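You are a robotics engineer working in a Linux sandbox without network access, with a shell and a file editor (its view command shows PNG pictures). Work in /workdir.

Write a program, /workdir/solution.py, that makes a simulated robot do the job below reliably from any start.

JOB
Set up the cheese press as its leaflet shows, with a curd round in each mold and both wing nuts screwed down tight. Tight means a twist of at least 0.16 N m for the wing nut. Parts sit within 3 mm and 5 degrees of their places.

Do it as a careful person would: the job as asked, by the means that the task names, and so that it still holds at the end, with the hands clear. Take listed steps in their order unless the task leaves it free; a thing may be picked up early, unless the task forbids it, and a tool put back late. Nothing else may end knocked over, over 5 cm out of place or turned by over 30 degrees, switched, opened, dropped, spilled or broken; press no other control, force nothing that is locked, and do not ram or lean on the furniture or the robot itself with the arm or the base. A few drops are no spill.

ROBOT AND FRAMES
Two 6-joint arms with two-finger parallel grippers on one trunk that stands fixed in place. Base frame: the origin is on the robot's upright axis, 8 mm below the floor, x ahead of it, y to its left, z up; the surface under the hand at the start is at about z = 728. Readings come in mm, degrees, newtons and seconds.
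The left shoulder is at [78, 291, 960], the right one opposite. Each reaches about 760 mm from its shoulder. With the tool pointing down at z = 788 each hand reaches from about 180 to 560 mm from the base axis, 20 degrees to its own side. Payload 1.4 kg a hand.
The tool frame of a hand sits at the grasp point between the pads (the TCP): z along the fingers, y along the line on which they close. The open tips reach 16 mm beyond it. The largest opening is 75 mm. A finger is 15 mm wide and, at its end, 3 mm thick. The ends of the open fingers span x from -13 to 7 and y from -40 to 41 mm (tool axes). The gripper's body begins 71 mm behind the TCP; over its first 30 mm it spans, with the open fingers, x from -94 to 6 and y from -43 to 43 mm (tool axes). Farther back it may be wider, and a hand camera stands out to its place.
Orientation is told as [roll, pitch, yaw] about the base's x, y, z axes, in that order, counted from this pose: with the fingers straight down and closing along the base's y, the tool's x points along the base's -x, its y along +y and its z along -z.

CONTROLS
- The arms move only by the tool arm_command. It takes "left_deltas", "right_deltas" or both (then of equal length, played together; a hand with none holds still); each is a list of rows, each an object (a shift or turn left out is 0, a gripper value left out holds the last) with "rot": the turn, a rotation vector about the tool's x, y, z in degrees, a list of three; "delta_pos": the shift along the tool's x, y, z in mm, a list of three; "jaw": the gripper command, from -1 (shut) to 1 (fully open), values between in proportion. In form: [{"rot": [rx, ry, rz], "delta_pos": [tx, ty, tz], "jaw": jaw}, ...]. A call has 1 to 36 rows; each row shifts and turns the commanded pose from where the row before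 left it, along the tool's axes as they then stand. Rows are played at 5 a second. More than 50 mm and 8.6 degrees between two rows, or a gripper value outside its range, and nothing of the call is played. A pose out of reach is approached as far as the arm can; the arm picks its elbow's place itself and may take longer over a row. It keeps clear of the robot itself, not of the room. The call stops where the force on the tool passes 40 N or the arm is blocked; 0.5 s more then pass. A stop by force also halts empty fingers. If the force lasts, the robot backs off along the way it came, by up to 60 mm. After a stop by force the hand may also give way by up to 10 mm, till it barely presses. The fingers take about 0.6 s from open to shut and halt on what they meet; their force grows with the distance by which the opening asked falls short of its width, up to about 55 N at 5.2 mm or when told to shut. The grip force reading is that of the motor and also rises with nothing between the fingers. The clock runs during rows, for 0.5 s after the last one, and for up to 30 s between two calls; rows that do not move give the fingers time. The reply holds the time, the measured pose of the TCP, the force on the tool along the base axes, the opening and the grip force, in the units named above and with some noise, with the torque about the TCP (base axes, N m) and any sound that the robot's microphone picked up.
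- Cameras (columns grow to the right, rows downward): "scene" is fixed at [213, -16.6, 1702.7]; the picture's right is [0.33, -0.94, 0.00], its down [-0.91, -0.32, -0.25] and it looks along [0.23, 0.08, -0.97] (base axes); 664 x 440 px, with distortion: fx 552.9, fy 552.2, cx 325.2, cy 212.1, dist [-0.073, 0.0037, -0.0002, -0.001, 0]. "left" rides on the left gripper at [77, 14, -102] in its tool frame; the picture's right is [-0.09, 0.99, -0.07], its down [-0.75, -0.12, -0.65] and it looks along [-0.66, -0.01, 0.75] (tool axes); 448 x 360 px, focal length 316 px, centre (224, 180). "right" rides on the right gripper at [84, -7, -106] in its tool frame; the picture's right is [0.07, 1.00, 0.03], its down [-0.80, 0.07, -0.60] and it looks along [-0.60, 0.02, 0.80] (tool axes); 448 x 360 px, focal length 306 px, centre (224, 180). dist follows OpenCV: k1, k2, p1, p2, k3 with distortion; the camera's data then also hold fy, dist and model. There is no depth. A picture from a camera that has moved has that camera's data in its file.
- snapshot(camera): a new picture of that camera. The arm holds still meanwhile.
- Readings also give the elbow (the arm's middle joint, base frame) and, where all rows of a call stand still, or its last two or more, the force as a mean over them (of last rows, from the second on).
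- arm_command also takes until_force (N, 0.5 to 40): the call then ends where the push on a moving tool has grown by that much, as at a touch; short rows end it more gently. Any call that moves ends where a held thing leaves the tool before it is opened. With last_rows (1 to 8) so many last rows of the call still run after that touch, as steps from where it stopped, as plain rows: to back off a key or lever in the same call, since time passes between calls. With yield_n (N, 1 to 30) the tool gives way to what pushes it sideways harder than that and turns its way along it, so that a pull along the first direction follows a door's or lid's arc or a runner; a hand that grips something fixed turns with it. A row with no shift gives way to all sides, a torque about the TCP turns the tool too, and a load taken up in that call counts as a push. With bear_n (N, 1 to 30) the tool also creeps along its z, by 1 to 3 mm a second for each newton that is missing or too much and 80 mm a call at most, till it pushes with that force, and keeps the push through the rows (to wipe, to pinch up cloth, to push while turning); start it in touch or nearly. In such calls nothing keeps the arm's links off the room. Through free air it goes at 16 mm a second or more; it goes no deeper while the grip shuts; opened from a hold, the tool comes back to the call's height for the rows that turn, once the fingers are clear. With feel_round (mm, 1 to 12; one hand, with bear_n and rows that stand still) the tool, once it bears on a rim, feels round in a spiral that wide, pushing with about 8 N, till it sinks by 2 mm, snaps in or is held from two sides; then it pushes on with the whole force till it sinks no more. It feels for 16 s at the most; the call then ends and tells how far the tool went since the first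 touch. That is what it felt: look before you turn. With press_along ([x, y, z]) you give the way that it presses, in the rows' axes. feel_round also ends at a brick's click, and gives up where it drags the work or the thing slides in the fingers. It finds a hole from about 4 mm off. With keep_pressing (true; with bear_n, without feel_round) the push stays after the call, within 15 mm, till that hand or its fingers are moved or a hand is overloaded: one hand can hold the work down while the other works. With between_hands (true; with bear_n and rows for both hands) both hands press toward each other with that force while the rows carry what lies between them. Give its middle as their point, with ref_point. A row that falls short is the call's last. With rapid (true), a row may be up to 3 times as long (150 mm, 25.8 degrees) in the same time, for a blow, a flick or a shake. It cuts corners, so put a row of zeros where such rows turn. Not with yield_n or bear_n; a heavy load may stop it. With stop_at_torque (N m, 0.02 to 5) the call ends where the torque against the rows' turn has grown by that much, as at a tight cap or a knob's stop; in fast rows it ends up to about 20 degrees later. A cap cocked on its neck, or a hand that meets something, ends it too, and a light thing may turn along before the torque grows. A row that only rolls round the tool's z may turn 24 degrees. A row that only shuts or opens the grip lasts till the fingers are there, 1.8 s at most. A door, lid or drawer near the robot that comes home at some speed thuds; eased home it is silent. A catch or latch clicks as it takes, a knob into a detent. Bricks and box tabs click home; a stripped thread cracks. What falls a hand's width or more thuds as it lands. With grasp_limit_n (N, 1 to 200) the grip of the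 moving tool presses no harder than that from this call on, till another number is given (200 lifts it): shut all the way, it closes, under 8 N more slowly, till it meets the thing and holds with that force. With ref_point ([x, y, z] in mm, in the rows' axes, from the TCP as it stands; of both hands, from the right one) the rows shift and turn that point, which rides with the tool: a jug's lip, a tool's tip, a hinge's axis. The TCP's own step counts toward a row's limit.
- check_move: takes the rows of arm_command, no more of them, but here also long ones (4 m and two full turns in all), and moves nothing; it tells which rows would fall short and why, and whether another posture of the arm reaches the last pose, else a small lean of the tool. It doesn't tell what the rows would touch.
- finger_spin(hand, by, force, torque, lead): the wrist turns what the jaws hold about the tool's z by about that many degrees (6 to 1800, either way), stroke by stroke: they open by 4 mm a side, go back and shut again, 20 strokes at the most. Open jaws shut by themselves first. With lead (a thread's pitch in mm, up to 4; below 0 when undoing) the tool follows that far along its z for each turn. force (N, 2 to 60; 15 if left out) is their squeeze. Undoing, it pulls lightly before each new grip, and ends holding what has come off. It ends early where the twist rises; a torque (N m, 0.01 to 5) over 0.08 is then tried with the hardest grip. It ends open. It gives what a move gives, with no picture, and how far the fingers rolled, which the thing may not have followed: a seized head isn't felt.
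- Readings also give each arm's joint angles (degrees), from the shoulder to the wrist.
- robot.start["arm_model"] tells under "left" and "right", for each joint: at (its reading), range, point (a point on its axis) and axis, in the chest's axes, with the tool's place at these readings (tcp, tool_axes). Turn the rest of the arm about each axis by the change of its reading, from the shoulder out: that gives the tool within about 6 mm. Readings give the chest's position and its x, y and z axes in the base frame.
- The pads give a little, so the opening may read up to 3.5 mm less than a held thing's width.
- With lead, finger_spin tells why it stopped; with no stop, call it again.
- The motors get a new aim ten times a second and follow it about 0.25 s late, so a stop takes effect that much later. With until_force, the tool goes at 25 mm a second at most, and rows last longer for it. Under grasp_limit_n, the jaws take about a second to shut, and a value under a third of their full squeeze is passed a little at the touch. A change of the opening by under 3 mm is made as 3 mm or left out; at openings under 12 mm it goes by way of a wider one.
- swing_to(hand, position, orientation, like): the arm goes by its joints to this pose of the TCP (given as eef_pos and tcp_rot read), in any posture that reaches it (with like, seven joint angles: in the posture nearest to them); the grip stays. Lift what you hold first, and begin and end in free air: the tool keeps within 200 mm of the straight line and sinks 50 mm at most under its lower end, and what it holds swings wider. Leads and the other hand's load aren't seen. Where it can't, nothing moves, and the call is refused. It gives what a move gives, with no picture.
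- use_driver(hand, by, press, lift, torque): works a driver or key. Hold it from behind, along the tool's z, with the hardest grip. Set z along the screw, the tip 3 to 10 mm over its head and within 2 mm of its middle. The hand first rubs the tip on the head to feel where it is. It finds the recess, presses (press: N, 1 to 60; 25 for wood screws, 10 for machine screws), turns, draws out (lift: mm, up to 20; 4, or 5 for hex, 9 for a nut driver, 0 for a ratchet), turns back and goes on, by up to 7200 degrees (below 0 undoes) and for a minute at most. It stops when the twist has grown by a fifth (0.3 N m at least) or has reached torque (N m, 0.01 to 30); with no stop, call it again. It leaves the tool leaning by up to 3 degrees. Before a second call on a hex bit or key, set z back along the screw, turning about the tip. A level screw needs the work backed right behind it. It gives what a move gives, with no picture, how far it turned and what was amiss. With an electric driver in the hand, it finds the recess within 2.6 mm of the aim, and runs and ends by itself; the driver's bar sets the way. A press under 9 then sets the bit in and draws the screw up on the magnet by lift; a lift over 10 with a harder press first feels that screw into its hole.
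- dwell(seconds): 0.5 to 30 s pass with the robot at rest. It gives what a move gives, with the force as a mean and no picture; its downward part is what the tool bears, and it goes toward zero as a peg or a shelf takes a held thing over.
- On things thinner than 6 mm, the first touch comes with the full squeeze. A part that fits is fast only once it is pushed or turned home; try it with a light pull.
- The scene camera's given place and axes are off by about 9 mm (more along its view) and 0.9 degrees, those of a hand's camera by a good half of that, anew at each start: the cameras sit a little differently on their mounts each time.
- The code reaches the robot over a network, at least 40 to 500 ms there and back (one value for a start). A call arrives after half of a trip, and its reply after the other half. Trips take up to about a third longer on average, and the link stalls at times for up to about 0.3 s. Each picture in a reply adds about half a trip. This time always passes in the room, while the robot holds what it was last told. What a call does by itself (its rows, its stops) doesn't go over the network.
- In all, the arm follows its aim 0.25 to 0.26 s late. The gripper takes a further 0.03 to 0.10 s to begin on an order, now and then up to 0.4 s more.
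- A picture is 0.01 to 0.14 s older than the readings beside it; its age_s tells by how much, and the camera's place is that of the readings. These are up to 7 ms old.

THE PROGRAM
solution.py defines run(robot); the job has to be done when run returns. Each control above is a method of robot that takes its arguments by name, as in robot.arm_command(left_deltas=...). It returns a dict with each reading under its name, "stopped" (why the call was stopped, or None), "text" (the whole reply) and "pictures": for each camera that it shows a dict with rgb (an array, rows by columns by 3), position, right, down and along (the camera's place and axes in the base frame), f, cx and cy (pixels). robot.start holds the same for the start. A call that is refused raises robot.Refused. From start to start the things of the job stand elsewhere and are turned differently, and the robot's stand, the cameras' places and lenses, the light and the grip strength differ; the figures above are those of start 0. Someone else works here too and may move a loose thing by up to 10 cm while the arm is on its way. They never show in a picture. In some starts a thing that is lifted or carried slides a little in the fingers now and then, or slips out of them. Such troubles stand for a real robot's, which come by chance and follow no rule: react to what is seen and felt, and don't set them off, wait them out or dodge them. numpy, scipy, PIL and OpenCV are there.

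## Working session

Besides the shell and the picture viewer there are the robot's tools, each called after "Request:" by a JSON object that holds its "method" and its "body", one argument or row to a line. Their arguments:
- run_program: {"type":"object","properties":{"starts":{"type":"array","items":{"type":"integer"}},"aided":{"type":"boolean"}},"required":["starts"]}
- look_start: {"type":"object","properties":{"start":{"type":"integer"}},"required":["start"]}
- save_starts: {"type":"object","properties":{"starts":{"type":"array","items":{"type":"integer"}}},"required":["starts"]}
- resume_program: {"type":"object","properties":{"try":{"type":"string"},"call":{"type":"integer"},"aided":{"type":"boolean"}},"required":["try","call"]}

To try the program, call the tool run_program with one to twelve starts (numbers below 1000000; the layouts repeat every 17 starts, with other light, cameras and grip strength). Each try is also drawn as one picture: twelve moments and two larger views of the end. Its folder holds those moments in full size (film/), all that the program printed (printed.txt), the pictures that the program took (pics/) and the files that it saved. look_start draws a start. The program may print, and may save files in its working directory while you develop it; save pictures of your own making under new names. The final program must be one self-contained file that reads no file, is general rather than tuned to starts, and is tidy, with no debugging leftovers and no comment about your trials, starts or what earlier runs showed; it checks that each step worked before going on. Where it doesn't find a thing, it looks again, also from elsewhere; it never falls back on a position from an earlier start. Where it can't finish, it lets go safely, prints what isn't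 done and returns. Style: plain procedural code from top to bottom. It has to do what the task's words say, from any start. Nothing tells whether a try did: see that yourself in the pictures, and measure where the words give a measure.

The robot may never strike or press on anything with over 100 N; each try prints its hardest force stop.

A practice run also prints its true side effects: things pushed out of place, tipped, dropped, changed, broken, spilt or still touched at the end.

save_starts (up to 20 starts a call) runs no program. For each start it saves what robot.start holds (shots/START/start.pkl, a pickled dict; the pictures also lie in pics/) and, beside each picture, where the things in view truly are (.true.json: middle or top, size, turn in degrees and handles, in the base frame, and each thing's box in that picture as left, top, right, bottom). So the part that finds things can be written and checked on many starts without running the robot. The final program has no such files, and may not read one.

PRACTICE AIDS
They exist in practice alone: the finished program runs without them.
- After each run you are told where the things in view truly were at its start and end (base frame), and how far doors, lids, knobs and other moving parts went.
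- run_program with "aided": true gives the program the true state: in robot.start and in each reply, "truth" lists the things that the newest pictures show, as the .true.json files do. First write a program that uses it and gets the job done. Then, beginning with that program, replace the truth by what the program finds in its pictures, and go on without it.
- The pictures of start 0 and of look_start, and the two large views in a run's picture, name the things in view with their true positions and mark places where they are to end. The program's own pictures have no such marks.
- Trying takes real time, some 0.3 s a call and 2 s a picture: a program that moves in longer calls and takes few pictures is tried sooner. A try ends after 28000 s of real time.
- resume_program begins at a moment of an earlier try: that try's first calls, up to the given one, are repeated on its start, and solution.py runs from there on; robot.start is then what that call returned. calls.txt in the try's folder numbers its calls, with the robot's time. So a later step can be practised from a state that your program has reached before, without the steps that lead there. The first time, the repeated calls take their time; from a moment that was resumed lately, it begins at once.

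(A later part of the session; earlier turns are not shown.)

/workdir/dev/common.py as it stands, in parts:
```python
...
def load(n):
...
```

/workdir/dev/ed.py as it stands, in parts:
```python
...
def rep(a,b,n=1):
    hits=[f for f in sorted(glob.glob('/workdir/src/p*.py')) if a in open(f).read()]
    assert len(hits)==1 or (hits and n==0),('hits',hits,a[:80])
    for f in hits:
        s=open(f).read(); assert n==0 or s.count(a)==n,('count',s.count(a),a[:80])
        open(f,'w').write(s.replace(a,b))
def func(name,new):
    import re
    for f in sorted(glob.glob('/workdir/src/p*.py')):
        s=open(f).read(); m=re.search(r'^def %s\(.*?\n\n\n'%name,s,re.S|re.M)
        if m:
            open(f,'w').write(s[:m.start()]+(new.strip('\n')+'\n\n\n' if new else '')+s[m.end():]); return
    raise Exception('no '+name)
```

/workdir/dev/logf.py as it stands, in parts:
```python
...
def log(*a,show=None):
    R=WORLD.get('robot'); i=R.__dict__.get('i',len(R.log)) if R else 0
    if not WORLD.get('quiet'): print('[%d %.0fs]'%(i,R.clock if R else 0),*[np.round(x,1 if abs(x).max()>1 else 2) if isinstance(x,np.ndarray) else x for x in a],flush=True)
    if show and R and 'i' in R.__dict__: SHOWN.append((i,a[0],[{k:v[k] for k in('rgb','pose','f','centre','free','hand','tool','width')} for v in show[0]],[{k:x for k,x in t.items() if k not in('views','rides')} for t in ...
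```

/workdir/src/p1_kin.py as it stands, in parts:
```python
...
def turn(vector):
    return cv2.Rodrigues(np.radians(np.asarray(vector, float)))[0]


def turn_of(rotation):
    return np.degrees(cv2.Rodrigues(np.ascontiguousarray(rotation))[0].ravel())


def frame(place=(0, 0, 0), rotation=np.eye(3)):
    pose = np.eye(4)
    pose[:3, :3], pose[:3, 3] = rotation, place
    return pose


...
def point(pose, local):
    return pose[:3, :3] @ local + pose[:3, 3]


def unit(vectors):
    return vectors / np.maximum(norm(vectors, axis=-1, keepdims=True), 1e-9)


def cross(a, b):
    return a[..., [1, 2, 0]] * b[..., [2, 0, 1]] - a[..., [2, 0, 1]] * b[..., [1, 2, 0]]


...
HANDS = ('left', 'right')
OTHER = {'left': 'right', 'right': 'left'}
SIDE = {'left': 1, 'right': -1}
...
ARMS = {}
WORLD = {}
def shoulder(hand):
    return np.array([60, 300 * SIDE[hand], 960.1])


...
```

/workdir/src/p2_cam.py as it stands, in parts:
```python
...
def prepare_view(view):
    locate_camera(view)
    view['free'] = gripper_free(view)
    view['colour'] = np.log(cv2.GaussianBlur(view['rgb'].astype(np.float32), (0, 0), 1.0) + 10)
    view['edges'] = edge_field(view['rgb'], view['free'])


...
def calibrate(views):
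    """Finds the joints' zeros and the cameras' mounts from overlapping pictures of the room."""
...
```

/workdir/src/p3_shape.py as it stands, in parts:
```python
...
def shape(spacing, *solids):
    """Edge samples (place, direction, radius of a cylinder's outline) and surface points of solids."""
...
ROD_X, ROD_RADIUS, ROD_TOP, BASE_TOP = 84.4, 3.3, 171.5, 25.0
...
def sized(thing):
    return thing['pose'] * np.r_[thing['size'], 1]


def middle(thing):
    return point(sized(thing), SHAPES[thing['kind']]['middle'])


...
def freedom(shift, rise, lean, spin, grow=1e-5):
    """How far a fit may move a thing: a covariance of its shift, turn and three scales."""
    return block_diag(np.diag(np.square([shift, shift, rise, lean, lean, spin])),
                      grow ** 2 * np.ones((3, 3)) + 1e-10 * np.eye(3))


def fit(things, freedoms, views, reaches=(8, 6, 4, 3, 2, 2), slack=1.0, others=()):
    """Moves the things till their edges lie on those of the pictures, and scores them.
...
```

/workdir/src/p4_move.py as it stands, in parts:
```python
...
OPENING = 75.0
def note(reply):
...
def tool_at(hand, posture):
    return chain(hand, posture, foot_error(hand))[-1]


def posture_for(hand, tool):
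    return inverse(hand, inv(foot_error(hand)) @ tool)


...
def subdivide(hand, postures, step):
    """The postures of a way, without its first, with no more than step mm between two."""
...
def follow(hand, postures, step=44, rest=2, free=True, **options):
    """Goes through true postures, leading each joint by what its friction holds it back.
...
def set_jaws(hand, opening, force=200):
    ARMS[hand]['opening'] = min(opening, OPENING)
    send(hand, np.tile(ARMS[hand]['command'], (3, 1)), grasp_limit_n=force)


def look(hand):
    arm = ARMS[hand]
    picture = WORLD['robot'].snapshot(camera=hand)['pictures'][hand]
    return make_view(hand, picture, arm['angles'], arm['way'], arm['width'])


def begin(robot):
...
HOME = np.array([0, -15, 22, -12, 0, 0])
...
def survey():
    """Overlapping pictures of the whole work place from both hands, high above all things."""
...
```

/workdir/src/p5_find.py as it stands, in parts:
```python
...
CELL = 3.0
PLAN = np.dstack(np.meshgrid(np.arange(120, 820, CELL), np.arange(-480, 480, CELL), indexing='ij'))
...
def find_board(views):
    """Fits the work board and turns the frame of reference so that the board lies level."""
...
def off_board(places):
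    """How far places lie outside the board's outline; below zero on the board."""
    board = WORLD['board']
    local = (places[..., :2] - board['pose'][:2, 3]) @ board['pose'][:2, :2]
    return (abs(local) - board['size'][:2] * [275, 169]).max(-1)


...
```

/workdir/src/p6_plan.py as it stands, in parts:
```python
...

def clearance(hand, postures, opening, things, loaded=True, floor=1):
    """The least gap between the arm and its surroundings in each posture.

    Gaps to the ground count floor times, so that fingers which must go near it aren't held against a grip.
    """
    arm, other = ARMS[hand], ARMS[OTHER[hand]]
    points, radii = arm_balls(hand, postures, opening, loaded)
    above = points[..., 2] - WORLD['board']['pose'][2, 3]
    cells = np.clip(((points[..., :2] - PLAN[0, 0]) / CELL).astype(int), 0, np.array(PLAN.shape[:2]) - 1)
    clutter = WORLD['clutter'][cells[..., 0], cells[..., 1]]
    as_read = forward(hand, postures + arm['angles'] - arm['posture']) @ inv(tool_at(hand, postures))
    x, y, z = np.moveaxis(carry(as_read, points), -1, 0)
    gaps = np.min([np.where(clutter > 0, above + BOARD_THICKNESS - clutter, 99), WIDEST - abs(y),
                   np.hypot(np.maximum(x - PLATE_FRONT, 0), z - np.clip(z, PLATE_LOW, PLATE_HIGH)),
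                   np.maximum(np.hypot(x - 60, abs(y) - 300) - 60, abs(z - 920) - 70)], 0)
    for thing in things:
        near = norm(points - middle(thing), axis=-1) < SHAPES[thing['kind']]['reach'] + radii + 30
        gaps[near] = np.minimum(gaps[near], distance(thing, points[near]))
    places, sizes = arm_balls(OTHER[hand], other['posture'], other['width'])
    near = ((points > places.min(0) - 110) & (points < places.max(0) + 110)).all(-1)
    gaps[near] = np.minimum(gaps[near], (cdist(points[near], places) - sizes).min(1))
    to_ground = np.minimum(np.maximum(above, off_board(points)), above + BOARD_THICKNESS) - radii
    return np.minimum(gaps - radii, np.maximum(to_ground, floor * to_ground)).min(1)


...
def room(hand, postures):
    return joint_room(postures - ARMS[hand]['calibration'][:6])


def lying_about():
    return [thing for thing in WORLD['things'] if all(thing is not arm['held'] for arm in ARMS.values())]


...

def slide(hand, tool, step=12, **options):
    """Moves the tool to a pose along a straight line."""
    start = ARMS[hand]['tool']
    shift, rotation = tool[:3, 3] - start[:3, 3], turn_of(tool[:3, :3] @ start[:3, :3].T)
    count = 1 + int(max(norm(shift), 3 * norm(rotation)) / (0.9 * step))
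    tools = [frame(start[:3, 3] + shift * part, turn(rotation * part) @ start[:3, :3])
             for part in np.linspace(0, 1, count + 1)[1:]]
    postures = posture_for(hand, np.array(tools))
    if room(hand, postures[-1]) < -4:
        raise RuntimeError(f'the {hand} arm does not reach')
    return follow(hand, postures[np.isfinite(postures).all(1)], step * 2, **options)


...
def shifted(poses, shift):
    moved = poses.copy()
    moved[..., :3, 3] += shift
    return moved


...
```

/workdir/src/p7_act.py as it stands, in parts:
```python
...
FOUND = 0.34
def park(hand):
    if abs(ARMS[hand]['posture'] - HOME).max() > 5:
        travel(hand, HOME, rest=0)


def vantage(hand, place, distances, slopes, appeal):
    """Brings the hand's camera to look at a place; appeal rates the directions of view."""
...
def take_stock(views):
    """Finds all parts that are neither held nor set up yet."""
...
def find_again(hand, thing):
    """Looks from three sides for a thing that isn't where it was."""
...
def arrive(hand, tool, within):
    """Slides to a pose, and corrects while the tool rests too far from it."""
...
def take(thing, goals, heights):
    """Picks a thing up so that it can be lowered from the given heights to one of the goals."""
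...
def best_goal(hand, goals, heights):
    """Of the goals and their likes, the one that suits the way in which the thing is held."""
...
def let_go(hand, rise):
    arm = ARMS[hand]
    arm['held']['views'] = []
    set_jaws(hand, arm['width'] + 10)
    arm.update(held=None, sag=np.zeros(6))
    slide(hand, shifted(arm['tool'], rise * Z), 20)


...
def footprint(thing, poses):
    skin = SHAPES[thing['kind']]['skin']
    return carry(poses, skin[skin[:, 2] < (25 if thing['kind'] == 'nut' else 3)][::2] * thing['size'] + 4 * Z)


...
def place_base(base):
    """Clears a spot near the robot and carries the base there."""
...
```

```bash
cd /workdir && cat src/p7_act.py; cd dev; for f in build.py ed.py lib.py logf.py rec.py rp.py sh.py x4.py t10.py; do echo "### $f"; cat $f; done
```

```text
# ---------------------------------------------------------------- looking, taking and putting down

SQUEEZE = {'curd': 4, 'mold': 15, 'spring': 20, 'follower': 30, 'washer': 30, 'nut': 30}
FOUND = 0.34


def park(hand):
    if abs(ARMS[hand]['posture'] - HOME).max() > 5:
        travel(hand, HOME, rest=0)


def vantage(hand, place, distances, slopes, appeal):
    """Brings the hand's camera to look at a place; appeal rates the directions of view."""
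    options = np.array(list(itertools.product(distances, slopes, range(-130, 131, 10), (-25, 0, 25))))
    cameras = np.array([frame(place, turn(Z * bearing) @ turn(Y * (slope - 90)) @ DOWN @ turn(Z * (roll + 90)))
                        @ frame(-far * Z, turn(X * -8)) for far, slope, bearing, roll in options])
    postures = posture_for(hand, cameras @ inv(mount(hand)))
    good = room(hand, postures) > 1
    if not good.any():
        raise RuntimeError(f'the {hand} camera cannot look there')
    options, cameras, postures = options[good], cameras[good], postures[good]
    eyes = cameras[:, :3, 3]
    worth = (np.minimum(clearance(hand, postures, ARMS[hand]['width'], lying_about()), 30) / 4
             + appeal(unit(place - eyes)) - options[:, 0] / 100 - abs(options[:, 3]) / 80)
    for thing in lying_about():
        if distance(thing, place[None])[0] > 12:
            worth -= 2 * hides(thing, np.tile(place, (len(eyes), 1)), eyes)
    travel(hand, postures[worth.argmax()], rest=3)


def take_stock(views):
    """Finds all parts that are neither held nor set up yet."""
    bare = bare_ground(views)
    area = (off_board(PLAN) < 110) & (bare < 0.8)
    known = [thing for thing in WORLD['things'] if 'rides' in thing or thing.get('placed')]
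    for kind, count in COUNTS.items():
        wanted = count - sum(thing['kind'] == kind for thing in known)
        if wanted:
            known += [thing for thing in detect(kind, views, area, known)[:wanted] if thing['worth'] > FOUND - 0.03]
        if kind == 'base' and known and WORLD['doubt'] > 0.01:
            WORLD.update(scale=known[0]['size'][0], doubt=1e-5)
    WORLD['things'] = known
    map_clutter(bare)


def find_again(hand, thing):
    """Looks from three sides for a thing that isn't where it was."""
    place, views, sights = middle(thing), [], [X]
    place[2] = ground(place) + 10
    for _ in range(3):
        vantage(hand, place, (290, 340), (45, 60, 75), lambda sight: 4 * cdist(sight, sights).min(1))
        views.append(look(hand))
        sights = [unit(place - view['pose'][:3, 3]) for view in views]
    area = (norm(PLAN - place[:2], axis=-1) < 130) & (off_board(PLAN) < 120) & (bare_ground(views) < 0.7)
    found = detect(thing['kind'], views, area, [other for other in lying_about() if other is not thing])
    if not found or found[0]['worth'] < FOUND:
        raise RuntimeError(f'a {thing["kind"]} is not where it was')
    thing.update(found[0])


def still_there(hand, thing):
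    """Takes a picture of a loose thing and, if it shows where it should, corrects its pose."""
    trial = dict(thing, views=thing['views'][-6:] + [look(hand)])
    fit([trial], [freedom(4, 2, 5, 8)], trial['views'], (8, 6, 4, 3, 2, 2), [2] * (len(trial['views']) - 1) + [0.3],
        [other for other in lying_about() if other is not thing])
    log('still', thing['kind'], middle(trial) - middle(thing), trial['scores'], trial['shown'][-1])
    if trial['scores'][-1] < 0.3:
        return False
    thing.update(trial)
    return True


def best_grip(thing, goals, heights):
    """The worth, hand and number of the best grip with which the thing can also be put at a goal."""
    others = [other for other in lying_about() if other is not thing]
    options = []
    for hand in HANDS:
        worth = (rate_grips(hand, thing, [thing['pose']], (), 14, lying_about())[1] - grips(thing['kind'])[2]
                 + rate_grips(hand, thing, goals, heights, 8, others)[1])
        options.append((worth.max(), hand, worth.argmax()))
    return max(options)


def arrive(hand, tool, within):
    """Slides to a pose, and corrects while the tool rests too far from it."""
    for _ in range(3):
        stopped = slide(hand, tool)
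        if stopped or norm(tool[:3, 3] - ARMS[hand]['tool'][:3, 3]) < within:
            return stopped
    return None


def grip_freedom(hand):
    """How a held thing may differ from where it is thought to be: mostly by sliding along the pads."""
    axes = block_diag(*[ARMS[hand]['tool'][:3, :3]] * 2, np.eye(3))
    return axes @ np.diag(np.square([2.5, 1, 1.5, 2, 6, 3, 1e-5, 1e-5, 1e-5])) @ axes.T


def close_on(hand, thing, width):
    """Shuts the fingers; the thing is held if they stop at its width."""
    arm = ARMS[hand]
    set_jaws(hand, 0, SQUEEZE.get(thing['kind'], 200))
    log('closed', thing['kind'], arm['width'], width)
    if not max(width - 5, 0.5) < arm['width'] < width + 4:
        return False
    arm.update(held=thing, hold=inv(arm['tool']) @ thing['pose'], grip_width=arm['width'])
    return True


def check_grip(hand):
    """Measures in a picture how the thing sits in the fingers."""
    arm = ARMS[hand]
    thing = arm['held']
    if arm['width'] < max(arm['grip_width'] - 5, 0.4 * arm['grip_width']):
        arm['held'] = None
        raise RuntimeError(f'the {thing["kind"]} slipped out of the fingers')
    view, before = look(hand), thing['pose']
    fit([thing], [grip_freedom(hand)], [view], (12, 9, 6, 4, 3, 3, 2, 2), 0.1)
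    log('grip', thing['kind'], (thing['pose'] - before)[:3, 3] @ arm['tool'][:3, :3], turn_of(thing['pose'][:3, :3] @ before[:3, :3].T) @ arm['tool'][:3, :3], thing['scores'], thing['shown'], show=([view], [thing]))
    arm['hold'] = inv(view['tool']) @ thing['pose']


def take(thing, goals, heights):
    """Picks a thing up so that it can be lowered from the given heights to one of the goals."""
    for _ in range(4):
        worth, hand, number = best_grip(thing, goals, heights)
        log('take', thing['kind'], middle(thing), 'tilt %.0f' % tilt(thing['pose']), hand, number, '%.1f' % worth)
        if worth == -np.inf:
            break
        hold, width, _ = (column[number] for column in grips(thing['kind']))
        park(OTHER[hand])
        ARMS[hand]['opening'] = min(max(width + 24, 55), OPENING)
        tool = rate_grips(hand, thing, [thing['pose']], (), 14, lying_about())[0][number]
        travel(hand, posture_for(hand, shifted(tool, 45 * way_out(tool))), rest=3)
        hold = inv(thing['pose']) @ tool
        if still_there(hand, thing):
            ARMS[hand]['opening'] = min(width + 14, OPENING)
            slide(hand, shifted(thing['pose'] @ hold, 16 * way_out(tool)))
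            if still_there(hand, thing):
                arrive(hand, thing['pose'] @ hold, 2)
                log('at', (inv(thing['pose'] @ hold) @ ARMS[hand]['tool'])[:3, 3], show=(thing['views'][-1:], [thing]))
                if close_on(hand, thing, width):
                    ARMS[hand]['hold'][1, 3] -= (ARMS[hand]['hold'] @ hold)[1, 3]
                    slide(hand, shifted(tool, 45 * way_out(tool)))
                    check_grip(hand)
                    return hand
                set_jaws(hand, width + 14)
            slide(hand, shifted(tool, 45 * way_out(tool)))
        ARMS[hand]['opening'] = OPENING
        find_again(hand, thing)
    raise RuntimeError(f'a {thing["kind"]} could not be picked up')


def best_goal(hand, goals, heights):
    """Of the goals and their likes, the one that suits the way in which the thing is held."""
    arm = ARMS[hand]
    copies = (np.array(goals)[:, None] @ symmetries(arm['held'])).reshape(-1, 4, 4)
    worth = rate_tools(hand, copies @ inv(arm['hold']), [Z * height for height in heights],
                       arm['width'] + 9, lying_about())
    if worth.max() == -np.inf:
        raise RuntimeError(f'the {arm["held"]["kind"]} sits awkwardly in the fingers')
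    return copies[worth.argmax()]


def let_go(hand, rise):
    arm = ARMS[hand]
    arm['held']['views'] = []
    set_jaws(hand, arm['width'] + 10)
    arm.update(held=None, sag=np.zeros(6))
    slide(hand, shifted(arm['tool'], rise * Z), 20)


def move_to(thing, goals):
    """Carries a thing to one of some poses on the board."""
    hand = take(thing, goals, (0, 35))
    goal = best_goal(hand, goals, (0, 35))
    travel(hand, posture_for(hand, shifted(goal, 35 * Z) @ inv(ARMS[hand]['hold'])))
    check_grip(hand)
    arrive(hand, shifted(goal, 8 * Z) @ inv(ARMS[hand]['hold']), 4)
    slide(hand, shifted(goal, -2 * Z) @ inv(ARMS[hand]['hold']), 4, free=False)
    ARMS[hand]['sag'] = np.zeros(6)
    follow(hand, [ARMS[hand]['posture']], free=False)
    let_go(hand, 35)
    set_jaws(hand, OPENING)
    if not still_there(hand, thing):
        find_again(hand, thing)


def footprint(thing, poses):
    skin = SHAPES[thing['kind']]['skin']
    return carry(poses, skin[skin[:, 2] < (25 if thing['kind'] == 'nut' else 3)][::2] * thing['size'] + 4 * Z)


def spots_on_board(spins, step):
    cells = PLAN[::step, ::step].reshape(-1, 2)
    cells = cells[(off_board(cells) < -20) & (cells[:, 0] > 285)]
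    return np.array([frame(place, turn(Z * spin)) for spin in spins for place in at_height(cells, ground(cells))])


def free_spots(thing, others):
    """Some poses on the board, in easy reach, in which the thing has the most room."""
    poses = spots_on_board(range(0, RESTS[thing['kind']][0][1], 15), 5)
    poses = poses[off_board(footprint(thing, poses)).max(1) < 5]
    gaps = np.min([distance(other, footprint(thing, poses)).min(1) for other in others], 0)
    for other in others:
        gaps = np.minimum(gaps, distance(dict(thing, pose=np.eye(4)), carry(inv(poses), middle(other)[None])[:, 0] * [1, 1, 0] + 2 * Z))
    far = cdist(poses[:, :2, 3], [shoulder(hand)[:2] for hand in HANDS]).min(1)
    worth = -60 * np.exp(-gaps / 20) - np.maximum(far - 420, 0) / 6 - norm(poses[:, :3, 3] - middle(thing), axis=1) / 60
    chosen = []
    for k in np.argsort(-worth)[:200]:
        if gaps[k] > 6 and worth[k] > worth.max() - 12 and all(norm(poses[k] - pose) > 30 for pose in chosen):
            chosen.append(poses[k])
    if not chosen:
        raise RuntimeError(f'there is no room for the {thing["kind"]}')
    return chosen[:4]


def work_spot(base, others):
    """Where both hands reach over the rods best, with few things in the way; and these things."""
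    poses = spots_on_board((80, 90, 100), 3)
    poses = poses[(off_board(poses[:, :3, 3]) < -45) & (abs(poses[:, 1, 3]) < 30) & (poses[:, 0, 3] > 310)]
    rods = carry(poses, np.array([X, -X]) * ROD_X)[..., :2]
    far = norm(rods - [shoulder(hand)[:2] for hand in HANDS], axis=-1).max(1)
    blocked = np.array([distance(dict(base, pose=np.eye(4)), carry(inv(poses) @ sized(other), SHAPES[other['kind']]['skin'])
                                 * [1, 1, 0]).min(1) < 16 for other in others])
    best = (np.exp((far - 375) / 20) + blocked.sum(0) + 2 * abs(poses[:, 0, 0])).argmin()
    return poses[best], [other for other, in_way in zip(others, blocked[:, best]) if in_way]


def place_base(base):
    """Clears a spot near the robot and carries the base there."""
    spot, in_way = work_spot(base, [thing for thing in WORLD['things'] if thing is not base])
    log('spot', spot[:3, 3], [thing['kind'] for thing in in_way])
    for thing in in_way:
        others = [other for other in WORLD['things'] if other is not thing]
        move_to(thing, free_spots(thing, others + [dict(base, pose=spot)]))
    move_to(base, [spot])


### build.py
import glob,sys
src=''.join(open(f).read() for f in sorted(glob.glob('/workdir/src/p*.py')))
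for x in sys.argv[1:]: src+=open(f'/workdir/dev/{x}.py').read()+'\n\n'
src=src.rstrip('\n')+'\n'
compile(src,'solution.py','exec'); open('/workdir/solution.py','w').write(src); print(src.count('\n'),'lines')
### ed.py
import glob
def rep(a,b,n=1):
    hits=[f for f in sorted(glob.glob('/workdir/src/p*.py')) if a in open(f).read()]
    assert len(hits)==1 or (hits and n==0),('hits',hits,a[:80])
    for f in hits:
        s=open(f).read(); assert n==0 or s.count(a)==n,('count',s.count(a),a[:80])
        open(f,'w').write(s.replace(a,b))
def func(name,new):
    import re
    for f in sorted(glob.glob('/workdir/src/p*.py')):
        s=open(f).read(); m=re.search(r'^def %s\(.*?\n\n\n'%name,s,re.S|re.M)
        if m:
            open(f,'w').write(s[:m.start()]+(new.strip('\n')+'\n\n\n' if new else '')+s[m.end():]); return
    raise Exception('no '+name)
### lib.py
import glob,os,pickle,time,sys
os.environ.setdefault('OPENBLAS_NUM_THREADS','1')
for _f in sorted(glob.glob('/workdir/src/p*.py')): exec(compile(open(_f).read(),_f,'exec'))
np.set_printoptions(precision=2,suppress=True,linewidth=200)
WORLD['level']=np.eye(4)
def oldlog(run,n):
    L=[e for e in pickle.load(open(f'/workdir/runs/{run}_start{n}/log.pkl','rb')) if e['h']!='scene']
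    s=pickle.load(open(f'/workdir/shots/{n}/start.pkl','rb'))
    for h in HANDS: ARMS[h]=dict(calibration=CALIBRATION.copy(),mount=inv(forward(h,read_angles(s,h)))@camera_pose(s['pictures'][h]))
    V=[]
    for e in L:
        q=read_angles(e['r'],e['h']); v=make_view(e['h'],e['pic'],q,np.tanh((e['q']-q)/.2),e['r'][e['h']+'_grip_width']); v['tag']=e.get('tag','cal'); v['e']=e; V.append(v)
    return V
def grid(ims,cols,name='/workdir/dev/v.png',gamma=.8):
    ims=list(ims)
    while len(ims)%cols: ims.append(ims[0]*0)
    im=np.vstack([np.hstack(ims[i:i+cols]) for i in range(0,len(ims),cols)])
    cv2.imwrite(name,(255*(np.clip(im,0,255)/255.)**gamma).astype(np.uint8)[...,::-1])
NAMES={'press base':'base','drip pan':'pan','pressure bar':'bar','curd round':'curd','cheese mold':'mold','wooden follower':'follower','blue spring':'spring','thick washer':'washer','wing nut':'nut'}
def overlay(v,things,size=300,pad=1.15,others=(),c=None,r=None,dots=True):
    c=middle(things[0]) if c is None else c; px,d=project(v,c); r=(r or SHAPES[things[0]['kind']]['reach']*pad)*v['f']/d; k=size/2/r
    M=np.array([[k,0,size/2-k*px[0]],[0,k,size/2-k*px[1]]]); im=cv2.warpAffine(v['rgb'],M,(size,size),flags=cv2.INTER_CUBIC)
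    for t in things if dots else []:
        n,l,w=visible_edges(t,[v],[*things,*others])
        for p in project(v,carry(sized(t),l))[0]*k+M[:,2]: cv2.circle(im,(int(p[0]*16),int(p[1]*16)),12,(255,0,0),-1,cv2.LINE_AA,4)
    return im
def seen(t,V,n):
    c=middle(t); sk=carry(sized(t),SHAPES[t['kind']]['skin'])
    return sorted(V,key=lambda v:-sample(v['free'],project(v,sk[None])[0]).mean()**3/norm(v['pose'][:3,3]-c))[:n]
class End(BaseException): pass
class Replay:
    class Refused(Exception): pass
    def __init__(s,d,stop=None):
        d=sorted(glob.glob(f'/workdir/runs/*{d}'))[-1]; s.dir=d
        s.start,s.log=pickle.load(open(d+'/rec.pkl','rb')); s.i=0; s.stop=stop or len(s.log); s.clock=0; s.truth=s.start.get('truth')
        s.pics=[f for f in sorted(glob.glob(d+'/pics/*.png'),key=lambda f:int(os.path.basename(f).split('_')[0])) if not os.path.basename(f).startswith('000')]; s.k=0
    def __getattr__(s,name):
        def call(**k):
            if s.i>=s.stop: raise End()
            n,a,o=s.log[s.i]
            if n!=name or a.get('camera')!=k.get('camera'): print('DIVERGED at',s.i,n,name); raise End()
            s.i+=1
            if isinstance(o,str): raise s.Refused(o)
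            o=dict(o); o['pictures']={c:dict(p) for c,p in o['pictures'].items()}
            for c,p in o['pictures'].items(): p['rgb']=cv2.imread(s.pics[s.k])[...,::-1].copy(); s.k+=1
            s.clock=o.get('clock',s.clock); s.last=o; s.truth=o.get('truth') or s.truth
            return o
        return call
def alltruth(R,upto=52):
    out=[]
    for n,a,o in R.log[:upto][::-1]:
        for t in (o.get('truth') or []) if n=='snapshot' else []:
            if 'centre' in t and not any(u['name']==t['name'] and norm(np.subtract(u['centre'],t['centre']))<20 for u in out): out.append(t)
    return out
def save_state(name,V):
    pickle.dump(([{k:x for k,x in v.items() if k not in('looks','colour','edges','bins')} for v in V],ARMS,{k:x for k,x in WORLD.items() if k!='robot'}),open(f'/workdir/dev/cache/{name}.pkl','wb'))
def load_state(name):
    V,A,W=pickle.load(open(f'/workdir/dev/cache/{name}.pkl','rb')); ARMS.update(A); WORLD.update(W)
    for v in V: v.setdefault('other',(frame([0,0,3000]),75)); prepare_view(v)
    return V
exec(open('/workdir/dev/logf.py').read())
### logf.py
SHOWN=[]
def log(*a,show=None):
    R=WORLD.get('robot'); i=R.__dict__.get('i',len(R.log)) if R else 0
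    if not WORLD.get('quiet'): print('[%d %.0fs]'%(i,R.clock if R else 0),*[np.round(x,1 if abs(x).max()>1 else 2) if isinstance(x,np.ndarray) else x for x in a],flush=True)
    if show and R and 'i' in R.__dict__: SHOWN.append((i,a[0],[{k:v[k] for k in('rgb','pose','f','centre','free','hand','tool','width')} for v in show[0]],[{k:x for k,x in t.items() if k not in('views','rides')} for t in show[1]]))
### rec.py
import pickle as _pk, time as _time, traceback as _tb
np.set_printoptions(precision=2,suppress=True,linewidth=200)
class Rec:
    def __init__(s,r):
        s.r=r; s.start=r.start; s.Refused=r.Refused; s.log=[]; s.clock=0; s.truth=r.start.get('truth'); s.wait=0
    def __getattr__(s,name):
        def call(**k):
            t=_time.time()
            try: out=getattr(s.r,name)(**k)
            except s.r.Refused as e:
                s.log.append((name,k,str(e))); print('REFUSED',name,e); raise
            s.wait+=_time.time()-t
            o=dict(out); o['pictures']={c:{a:b for a,b in p.items() if a!='rgb'} for c,p in out.get('pictures',{}).items()}
            s.log.append((name,k,o)); s.clock=out.get('clock',s.clock); s.last=out; s.truth=out.get('truth') or s.truth
            extra=[l for l in out['text'].split('\n') if not l.startswith(('left_','right_','chest','clock','truth'))]
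            extra=' | '.join(extra)
            if name not in('snapshot','check_move') and (out['stopped'] or any(w in extra for w in ('reach','leant','sound','heard','felt','feel','roll'))): print('   [%d %.0fs]'%(len(s.log),s.clock),name,extra[:400])
            return out
        return call
_run=run
def run(robot):
    R=Rec(robot); t=_time.time()
    try: _run(R)
    except Exception: _tb.print_exc(file=__import__('sys').stdout)
    finally:
        _pk.dump((robot.start,R.log),open('rec.pkl','wb')); print('real %.0f s, robot %.0f s'%(_time.time()-t,R.wait))
### rp.py
# usage: rp.py run_start x [stop]  -> replays, saves shown + state
from lib import *
import warnings,traceback; warnings.simplefilter('ignore')
def replay(d,stop=None,own=True,quiet=True):
    R=Replay(d,stop); G=dict(__name__='sol')
    exec(compile(open(R.dir+'/solution.py').read(),'sol','exec'),G); G['WORLD']['quiet']=quiet
    try: G['_run'](R)
    except End: pass
    except Exception: traceback.print_exc()
    return R,G
if __name__=='__main__':
    R,G=replay(sys.argv[1],int(sys.argv[2]) if len(sys.argv)>2 else None)
    W={k:x for k,x in G['WORLD'].items() if k!='robot'}
    for t in W['things']: t['views']=[{k:x for k,x in v.items() if k not in('looks','bins')} for v in t.get('views',[])]
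    pickle.dump((G['SHOWN'],G['ARMS'],W),open(f'/workdir/dev/cache/r{sys.argv[1]}.pkl','wb'))
    print([(i,a) for i,a,_,_ in G['SHOWN']][-40:])
### sh.py
# usage: sh.py run_start i j k ... [r=radius] : overlays of logged pictures
from lib import *
S,A,W=pickle.load(open(f'/workdir/dev/cache/r{sys.argv[1]}.pkl','rb')); ARMS.update(A); WORLD.update(W); I=[]
o=dict(a.split('=') for a in sys.argv[2:] if '=' in a)
for i,a,vs,ts in S:
    if str(i) in sys.argv[2:]:
        for v in vs:
            for dots in ([0,1] if 'both' in o else [1]):
                im=overlay(v,ts,int(o.get('s',400)),r=float(o.get('r',0)) or max(30,SHAPES[ts[0]['kind']]['reach']*1.1),dots=dots); cv2.putText(im,f'{i} {a} {v["hand"]}',(4,14),0,.5,(255,255,0),1); I.append(im)
grid(I,min(len(I),int(o.get('c',4))))
### x4.py
def run(robot):
    begin(robot); V=survey(); calibrate(V)
    for v in V: prepare_view(v)
    find_board(V); take_stock(V); note(robot.last if 'left_eef_pos' in robot.last else robot.start)
    log('stock',WORLD['scale'],[(t['kind'][:3],int(100*t['worth'])) for t in WORLD['things']])
    place_base(WORLD['things'][0])
    for h in HANDS: park(h)
### t10.py
from lib import *
import warnings; warnings.simplefilter('ignore')
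for n in map(int,sys.argv[1:]):
    V=load_state(f'd{n}'); map_clutter(bare_ground(V)); s=''; T=WORLD['things']; b=T[0]; b['pose'][2,3]-=6; t0=time.time()
    spot,way=work_spot(b,T[1:]); s+=str(spot[:2,3])+'%.0f'%heading(spot[:,0])
    for th in way:
        try:
            G=free_spots(th,[o for o in T if o is not th]+[dict(b,pose=spot)]); s+=' %s>%s %.0f'%(th['kind'],G[0][:2,3].astype(int),best_grip(th,G,(0,35))[0]); th['pose']=G[0]
        except RuntimeError as e: s+=' '+str(e)
    s+=' base %.0f |'%best_grip(b,[spot],(0,35))[0]; b['pose']=spot
    for th in T[1:]:
        R=[]
        for h in HANDS:
            P,w=rate_grips(h,th,[th['pose']],(),14,WORLD['things']); i=(w-grips(th['kind'])[2]).argmax(); R.append((w[i],180-tilt(P[i]),i))
        w,t,i=max(R); WORLD['things']=[o for o in WORLD['things'] if o is not th]
        if w<-6: s+=' %s%s %.0f/%.0f/%d'%(th['kind'],middle(th)[:2].astype(int),w,t,i)
    print(n,'%.0fs'%(time.time()-t0),s)
```

View /workdir/start0/pics/000_scene.png

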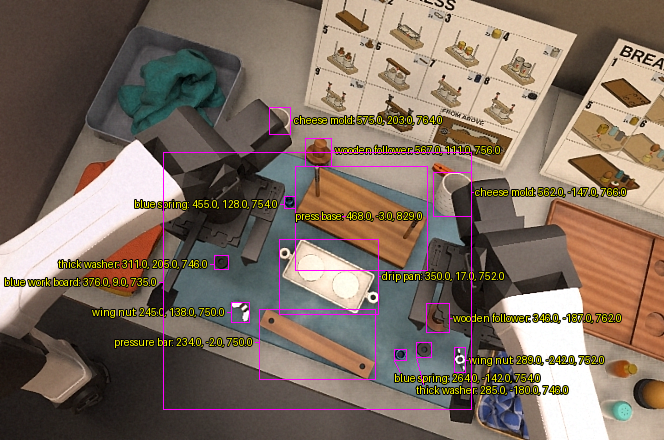

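```bash
cd /workdir && ls runs | tail -8; d=runs/013_start109; ls $d; head -5 $d/calls.txt | cut -c1-200; tail -3 $d/calls.txt | cut -c1-200; tail -22 $d/printed.txt | cut -c1-220; du -sh runs dev/cache; df -h . | tail -1
```

```text
010_start111
010_start112
010_start113
011_start105
012_start105
013_start102
013_start108
013_start109
calls.txt
film
film.png
pics
printed.txt
rec.pkl
solution.py
1 1.8 s arm_command
2 3.5 s arm_command
3 5.1 s arm_command
4 5.1 s snapshot
5 8.1 s arm_command
113 210.7 s snapshot
114 214.3 s arm_command
115 214.4 s snapshot
[97 182s] at [ 1.4  1.2 -0.4]
[98 183s] closed base 6.9 6.732074673353033
[100 185s] grip base [-2.4 -0.2  1.6] [ 0.3 -1.7  0.1] [0.43] [55]
[102 188s] grip base [ 2.  -0.7 -0.5] [-0.2  1.1 -0.7] [0.43] [53]
[109 197s] still base [-0.1  2.4 -0.3] [0.29] 41
Traceback (most recent call last):
  File "solution.py", line 1460, in run
    try: _run(R)
         ~~~~^^^
  File "solution.py", line 1434, in run
    place_base(WORLD['things'][0])
    ~~~~~~~~~~^^^^^^^^^^^^^^^^^^^^
  File "solution.py", line 1419, in place_base
    move_to(base, [spot])
    ~~~~~~~^^^^^^^^^^^^^^
  File "solution.py", line 1368, in move_to
    find_again(hand, thing)
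    ~~~~~~~~~~^^^^^^^^^^^^^
  File "solution.py", line 1239, in find_again
    raise RuntimeError(f'a {thing["kind"]} is not where it was')
RuntimeError: a base is not where it was
real 286 s, robot 199 s
453M	runs
1.2G	dev/cache
/dev/vda        252G  3.5G   78G   5% /
```

```bash
cd /workdir/dev && cat > e1.py <<'EOF'
from ed import *
func('travel','''
def straight(hand, start, goal, step):
    """The postures that take the tool from one pose to another along a straight line."""
    shift, rotation = goal[:3, 3] - start[:3, 3], turn_of(goal[:3, :3] @ start[:3, :3].T)
    count = 1 + int(max(norm(shift), 3 * norm(rotation)) / step)
    return posture_for(hand, np.array([frame(start[:3, 3] + shift * part, turn(rotation * part) @ start[:3, :3])
                                       for part in np.linspace(0, 1, count + 1)[1:]]))


def ways_to(hand, goal):
    """Lists of postures that lead to a goal: level ones for a loaded hand, then many by length."""
    arm, chance = ARMS[hand], np.random.default_rng(0)
    start, ways = arm['posture'], [[]]
    for _ in range(400):
        marks = np.sort(chance.choice([0, 0, 0.2, 0.5, 0.8, 1, 1], chance.integers(1, 4)))
        stops = start + np.outer(marks, goal - start)
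        inward, upward = chance.random((2, len(stops), 1)) ** 1.5
        stops += (HOME - stops) * [0, 1, 1, 1, 0.5, 0] * inward - upward * [0, 40, 0, 0, 0, 0]
        if room(hand, stops).min() > 0 and stops[:, 1].min() > -35:
            ways.append(list(np.repeat(stops, 2, 0)))
    ways.sort(key=lambda way: sum(norm(step * [1, 1, 1, 0.7, 0.5, 0.3]) + 3 for step in np.diff([start, *way, goal], axis=0)))
    ends = arm['tool'], tool_at(hand, goal)
    for rise in (140, 100, 70, 45, 20, 0) if arm['held'] else ():
        up, over = (shifted(end, Z * (max(ends[0][2, 3], ends[1][2, 3]) + rise - end[2, 3])) for end in ends)
        way = np.vstack([straight(hand, a, b, 30) for a, b in ((ends[0], up), (up, over), (over, ends[1]))])
        if room(hand, way).min() > 0 and abs(np.diff(way, axis=0)).max() < 30:
            ways.insert(0, list(way))
    return ways


def travel(hand, goal, rest=2):
    """Takes the first way to a posture that keeps clear of everything."""
    arm, best, best_gap = ARMS[hand], [], -np.inf
    for way in ways_to(hand, goal):
        postures = np.vstack([arm['posture'], subdivide(hand, [arm['posture'], *way, goal], 20)])
        gaps = clearance(hand, postures, arm['width'], lying_about())
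        gone = 0.3 * np.r_[0, norm(np.diff(tool_at(hand, postures)[:, :3, 3], axis=0), axis=1).cumsum()]
        gap = (gaps - np.minimum(np.minimum(gaps[0] + gone, gaps[-1] + gone[-1] - gone) - 5, 22)).min()
        if gap > best_gap:
            best, best_gap = way, gap
        if gap >= 0:
            break
    if best_gap < -18:
        raise RuntimeError(f'no free way for the {hand} arm')
    step = 44 if not arm['held'] else 14 if arm['held']['kind'] == 'base' else 32
    stopped = follow(hand, [*best, goal], step, rest)
    if stopped:
        raise RuntimeError(f'the {hand} arm was stopped: {stopped}')
''')
func('slide','''
def slide(hand, tool, step=12, **options):
    postures = straight(hand, ARMS[hand]['tool'], tool, 0.9 * step)
    if room(hand, postures[-1]) < -4:
        raise RuntimeError(f'the {hand} arm does not reach')
    return follow(hand, postures[np.isfinite(postures).all(1)], step * 2, **options)
''')
func('grip_freedom','''
def grip_freedom(hand):
    """How a held thing may differ from where it is thought to be: mostly by sliding along the pads."""
    tool, thing = ARMS[hand]['tool'], ARMS[hand]['held']
    turns = np.vstack([tool[:3, :3].T * [[2], [5], [3]], thing['pose'][:3, 2] * 7 * (thing['kind'] == 'base')])
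    moves = np.vstack([np.c_[tool[:3, :3].T * [[2.5], [1], [1.5]], np.zeros((3, 3))],
                       np.c_[np.radians(cross(turns, middle(thing) - tool[:3, 3])), turns]])
    return block_diag(moves.T @ moves, 1e-10 * np.eye(3))


def refit(thing, spread, views, slack, others, enough):
    """Fits a thing from its last pose and, while that scores too little, from poses round about."""
    chance, best, pivot = np.random.default_rng(0), dict(score=-1), middle(thing)
    for number in range(20):
        shift, rotation, _ = chance.multivariate_normal(np.zeros(9), spread * number / 5).reshape(3, 3)
        trial = dict(thing, pose=frame(pivot + shift, turn(rotation)) @ frame(-pivot) @ thing['pose'])
        fit([trial], [spread], views, (12, 9, 6, 4, 3, 3, 2, 2), slack, [other for other in others if other is not thing])
        if trial['score'] > best['score'] + 0.04:
            best = trial
        if best['score'] > enough:
            break
    thing.update(best)


def watch(hand, place, count, sights=()):
    """Pictures of a place from the hand's camera, from directions that differ from each other."""
    views, sights = [], [-Z, *sights]
    for _ in range(count):
        vantage(hand, place, (290, 340), (30, 45, 60, 75), lambda sight: 4 * cdist(sight, sights).min(1))
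        views.append(look(hand))
        sights.append(unit(place - views[-1]['pose'][:3, 3]))
    return views
''')
func('check_grip','''
def check_grip(hand, views=()):
    """Measures in pictures how the thing sits in the fingers."""
    arm = ARMS[hand]
    thing = arm['held']
    if arm['width'] < max(arm['grip_width'] - 5, 0.4 * arm['grip_width']):
        arm['held'] = None
        raise RuntimeError(f'the {thing["kind"]} slipped out of the fingers')
    views, before = [look(hand), *views], thing['pose']
    refit(thing, grip_freedom(hand), views, [0.1] + [1.5] * (len(views) - 1), lying_about(), 0.55)
    log('grip', thing['kind'], (thing['pose'] - before)[:3, 3] @ arm['tool'][:3, :3], turn_of(thing['pose'][:3, :3] @ before[:3, :3].T) @ arm['tool'][:3, :3], thing['scores'], thing['shown'], show=(views, [thing]))
    arm['hold'] = inv(views[0]['tool']) @ thing['pose']
''')
func('move_to','''
def move_to(thing, goals):
    """Carries a thing to one of some poses on the board."""
    hand = take(thing, goals, (0, 35))
    goal = best_goal(hand, goals, (0, 35))
    travel(hand, posture_for(hand, shifted(goal, 35 * Z) @ inv(ARMS[hand]['hold'])))
    check_grip(hand, watch(OTHER[hand], thing['pose'][:3, 3], thing['kind'] == 'base'))
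    slide(hand, shifted(goal, 30 * Z) @ inv(ARMS[hand]['hold']), 6, rest=0)
    arrive(hand, shifted(goal, 8 * Z) @ inv(ARMS[hand]['hold']), 4)
    slide(hand, shifted(goal, -2 * Z) @ inv(ARMS[hand]['hold']), 4, free=False)
    ARMS[hand]['sag'] = np.zeros(6)
    follow(hand, [ARMS[hand]['posture']], free=False)
    let_go(hand, 35)
    set_jaws(hand, OPENING)
    views = [look(hand), look(OTHER[hand])]
    refit(thing, freedom(4, 2, 1, 4), views, 1, lying_about(), 0.5)
    log('moved', thing['kind'], (thing['pose'] - goal)[:3, 3], turn_of(thing['pose'][:3, :3] @ goal[:3, :3].T), thing['scores'], thing['shown'], show=(views, [thing]))
    thing['views'] = views
    if thing['score'] < FOUND:
        find_again(hand, thing)
''')
rep("""    poses = poses[off_board(footprint(thing, poses)).max(1) < 5]
""","""    poses = poses[(off_board(footprint(thing, poses)).max(1) < 40) & (clutter_at(footprint(thing, poses)).max(1) <= 0)]
""")
rep("""    cells = np.clip(((points[..., :2] - PLAN[0, 0]) / CELL).astype(int), 0, np.array(PLAN.shape[:2]) - 1)
    clutter = WORLD['clutter'][cells[..., 0], cells[..., 1]]
""","""    clutter = clutter_at(points)
""")
rep("""def clearance(hand""","""def clutter_at(points):
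    cells = np.clip(((points[..., :2] - PLAN[0, 0]) / CELL).astype(int), 0, np.array(PLAN.shape[:2]) - 1)
    return WORLD['clutter'][cells[..., 0], cells[..., 1]]


def clearance(hand""")
EOF
python e1.py
cat > ck.py <<'EOF'
import pickle as _pk
def _allviews():
    return {id(v):v for t in WORLD['things'] for v in t.get('views',[])}.values()
def checkpoint(name):
    R=WORLD['robot']
    if 'i' in R.__dict__: return
    keep=[(v,{k:v.pop(k) for k in ('looks','colour','edges','bins') if k in v}) for v in _allviews()]
    _pk.dump((ARMS,{k:x for k,x in WORLD.items() if k!='robot'}),open(f'ck{name}.pkl','wb'))
    for v,d in keep: v.update(d)
    print('CHECKPOINT',name,len(R.log),flush=True)
def restore(robot,path):
    A,W=_pk.load(open(path,'rb')); ARMS.update(A); WORLD.update(W,robot=robot)
    for v in _allviews(): prepare_view(v)
def startup(robot):
    begin(robot); V=survey(); calibrate(V)
    for v in V: prepare_view(v)
    find_board(V); take_stock(V); note(robot.last if 'left_eef_pos' in robot.last else robot.start)
    log('stock %.3f'%WORLD['scale'],' '.join(t['kind'][:3]+str(int(100*t['worth'])) for t in WORLD['things']))
EOF
cat > x4.py <<'EOF'
def run(robot):
    startup(robot); checkpoint('s')
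    b=WORLD['things'][0]
    place_base(b)
    for h in HANDS: park(h)
    checkpoint('b')
    for h in HANDS:
        tip=max((point(sized(b),[s*ROD_X,0,ROD_TOP]) for s in (1,-1)),key=lambda p:p[1]*SIDE[h])
        vantage(h,tip,(90,110,130),(15,25),lambda s:0); v=look(h); log('tip',show=([v],[dict(b,kind='washer',pose=frame(tip))]))
        t=WORLD['things'][1+(h=='right')]
        tip=max((point(sized(t),[s*ROD_X,0,20]) for s in (1,-1)),key=lambda p:-norm(p-shoulder(h)))
        try: vantage(h,tip,(130,150,170,200),(80,90),lambda s:0); v=look(h); log('hole',show=([v],[dict(b,kind='washer',pose=frame(tip))]))
        except RuntimeError as e: print(e)
        park(h)
EOF
python t10.py 102 107 109 110; python build.py logf ck x4 rec
```

```text
102 2s [318.  -3.]90 pan>[450 240] -10 base -4 | pan[450 240] -7/0/66
107 2s [399.  -3.]90 pan>[ 480 -210] -11 bar>[390 195] -25 base -6 | pan[ 480 -210] -7/0/59 washer[427 169] -8/2/10
109 2s [363.  -3.]90 pan>[480 -60] -9 bar>[390 165] -13 base -6 | pan[480 -60] -7/0/59 curd[724  68] -19/51/39
110 2s [372.  -3.]90 pan>[465 195] -9 follower>[ 405 -180] -3 base -5 | pan[465 195] -7/0/66 bar[286 -12] -7/2/31
1540 lines
```

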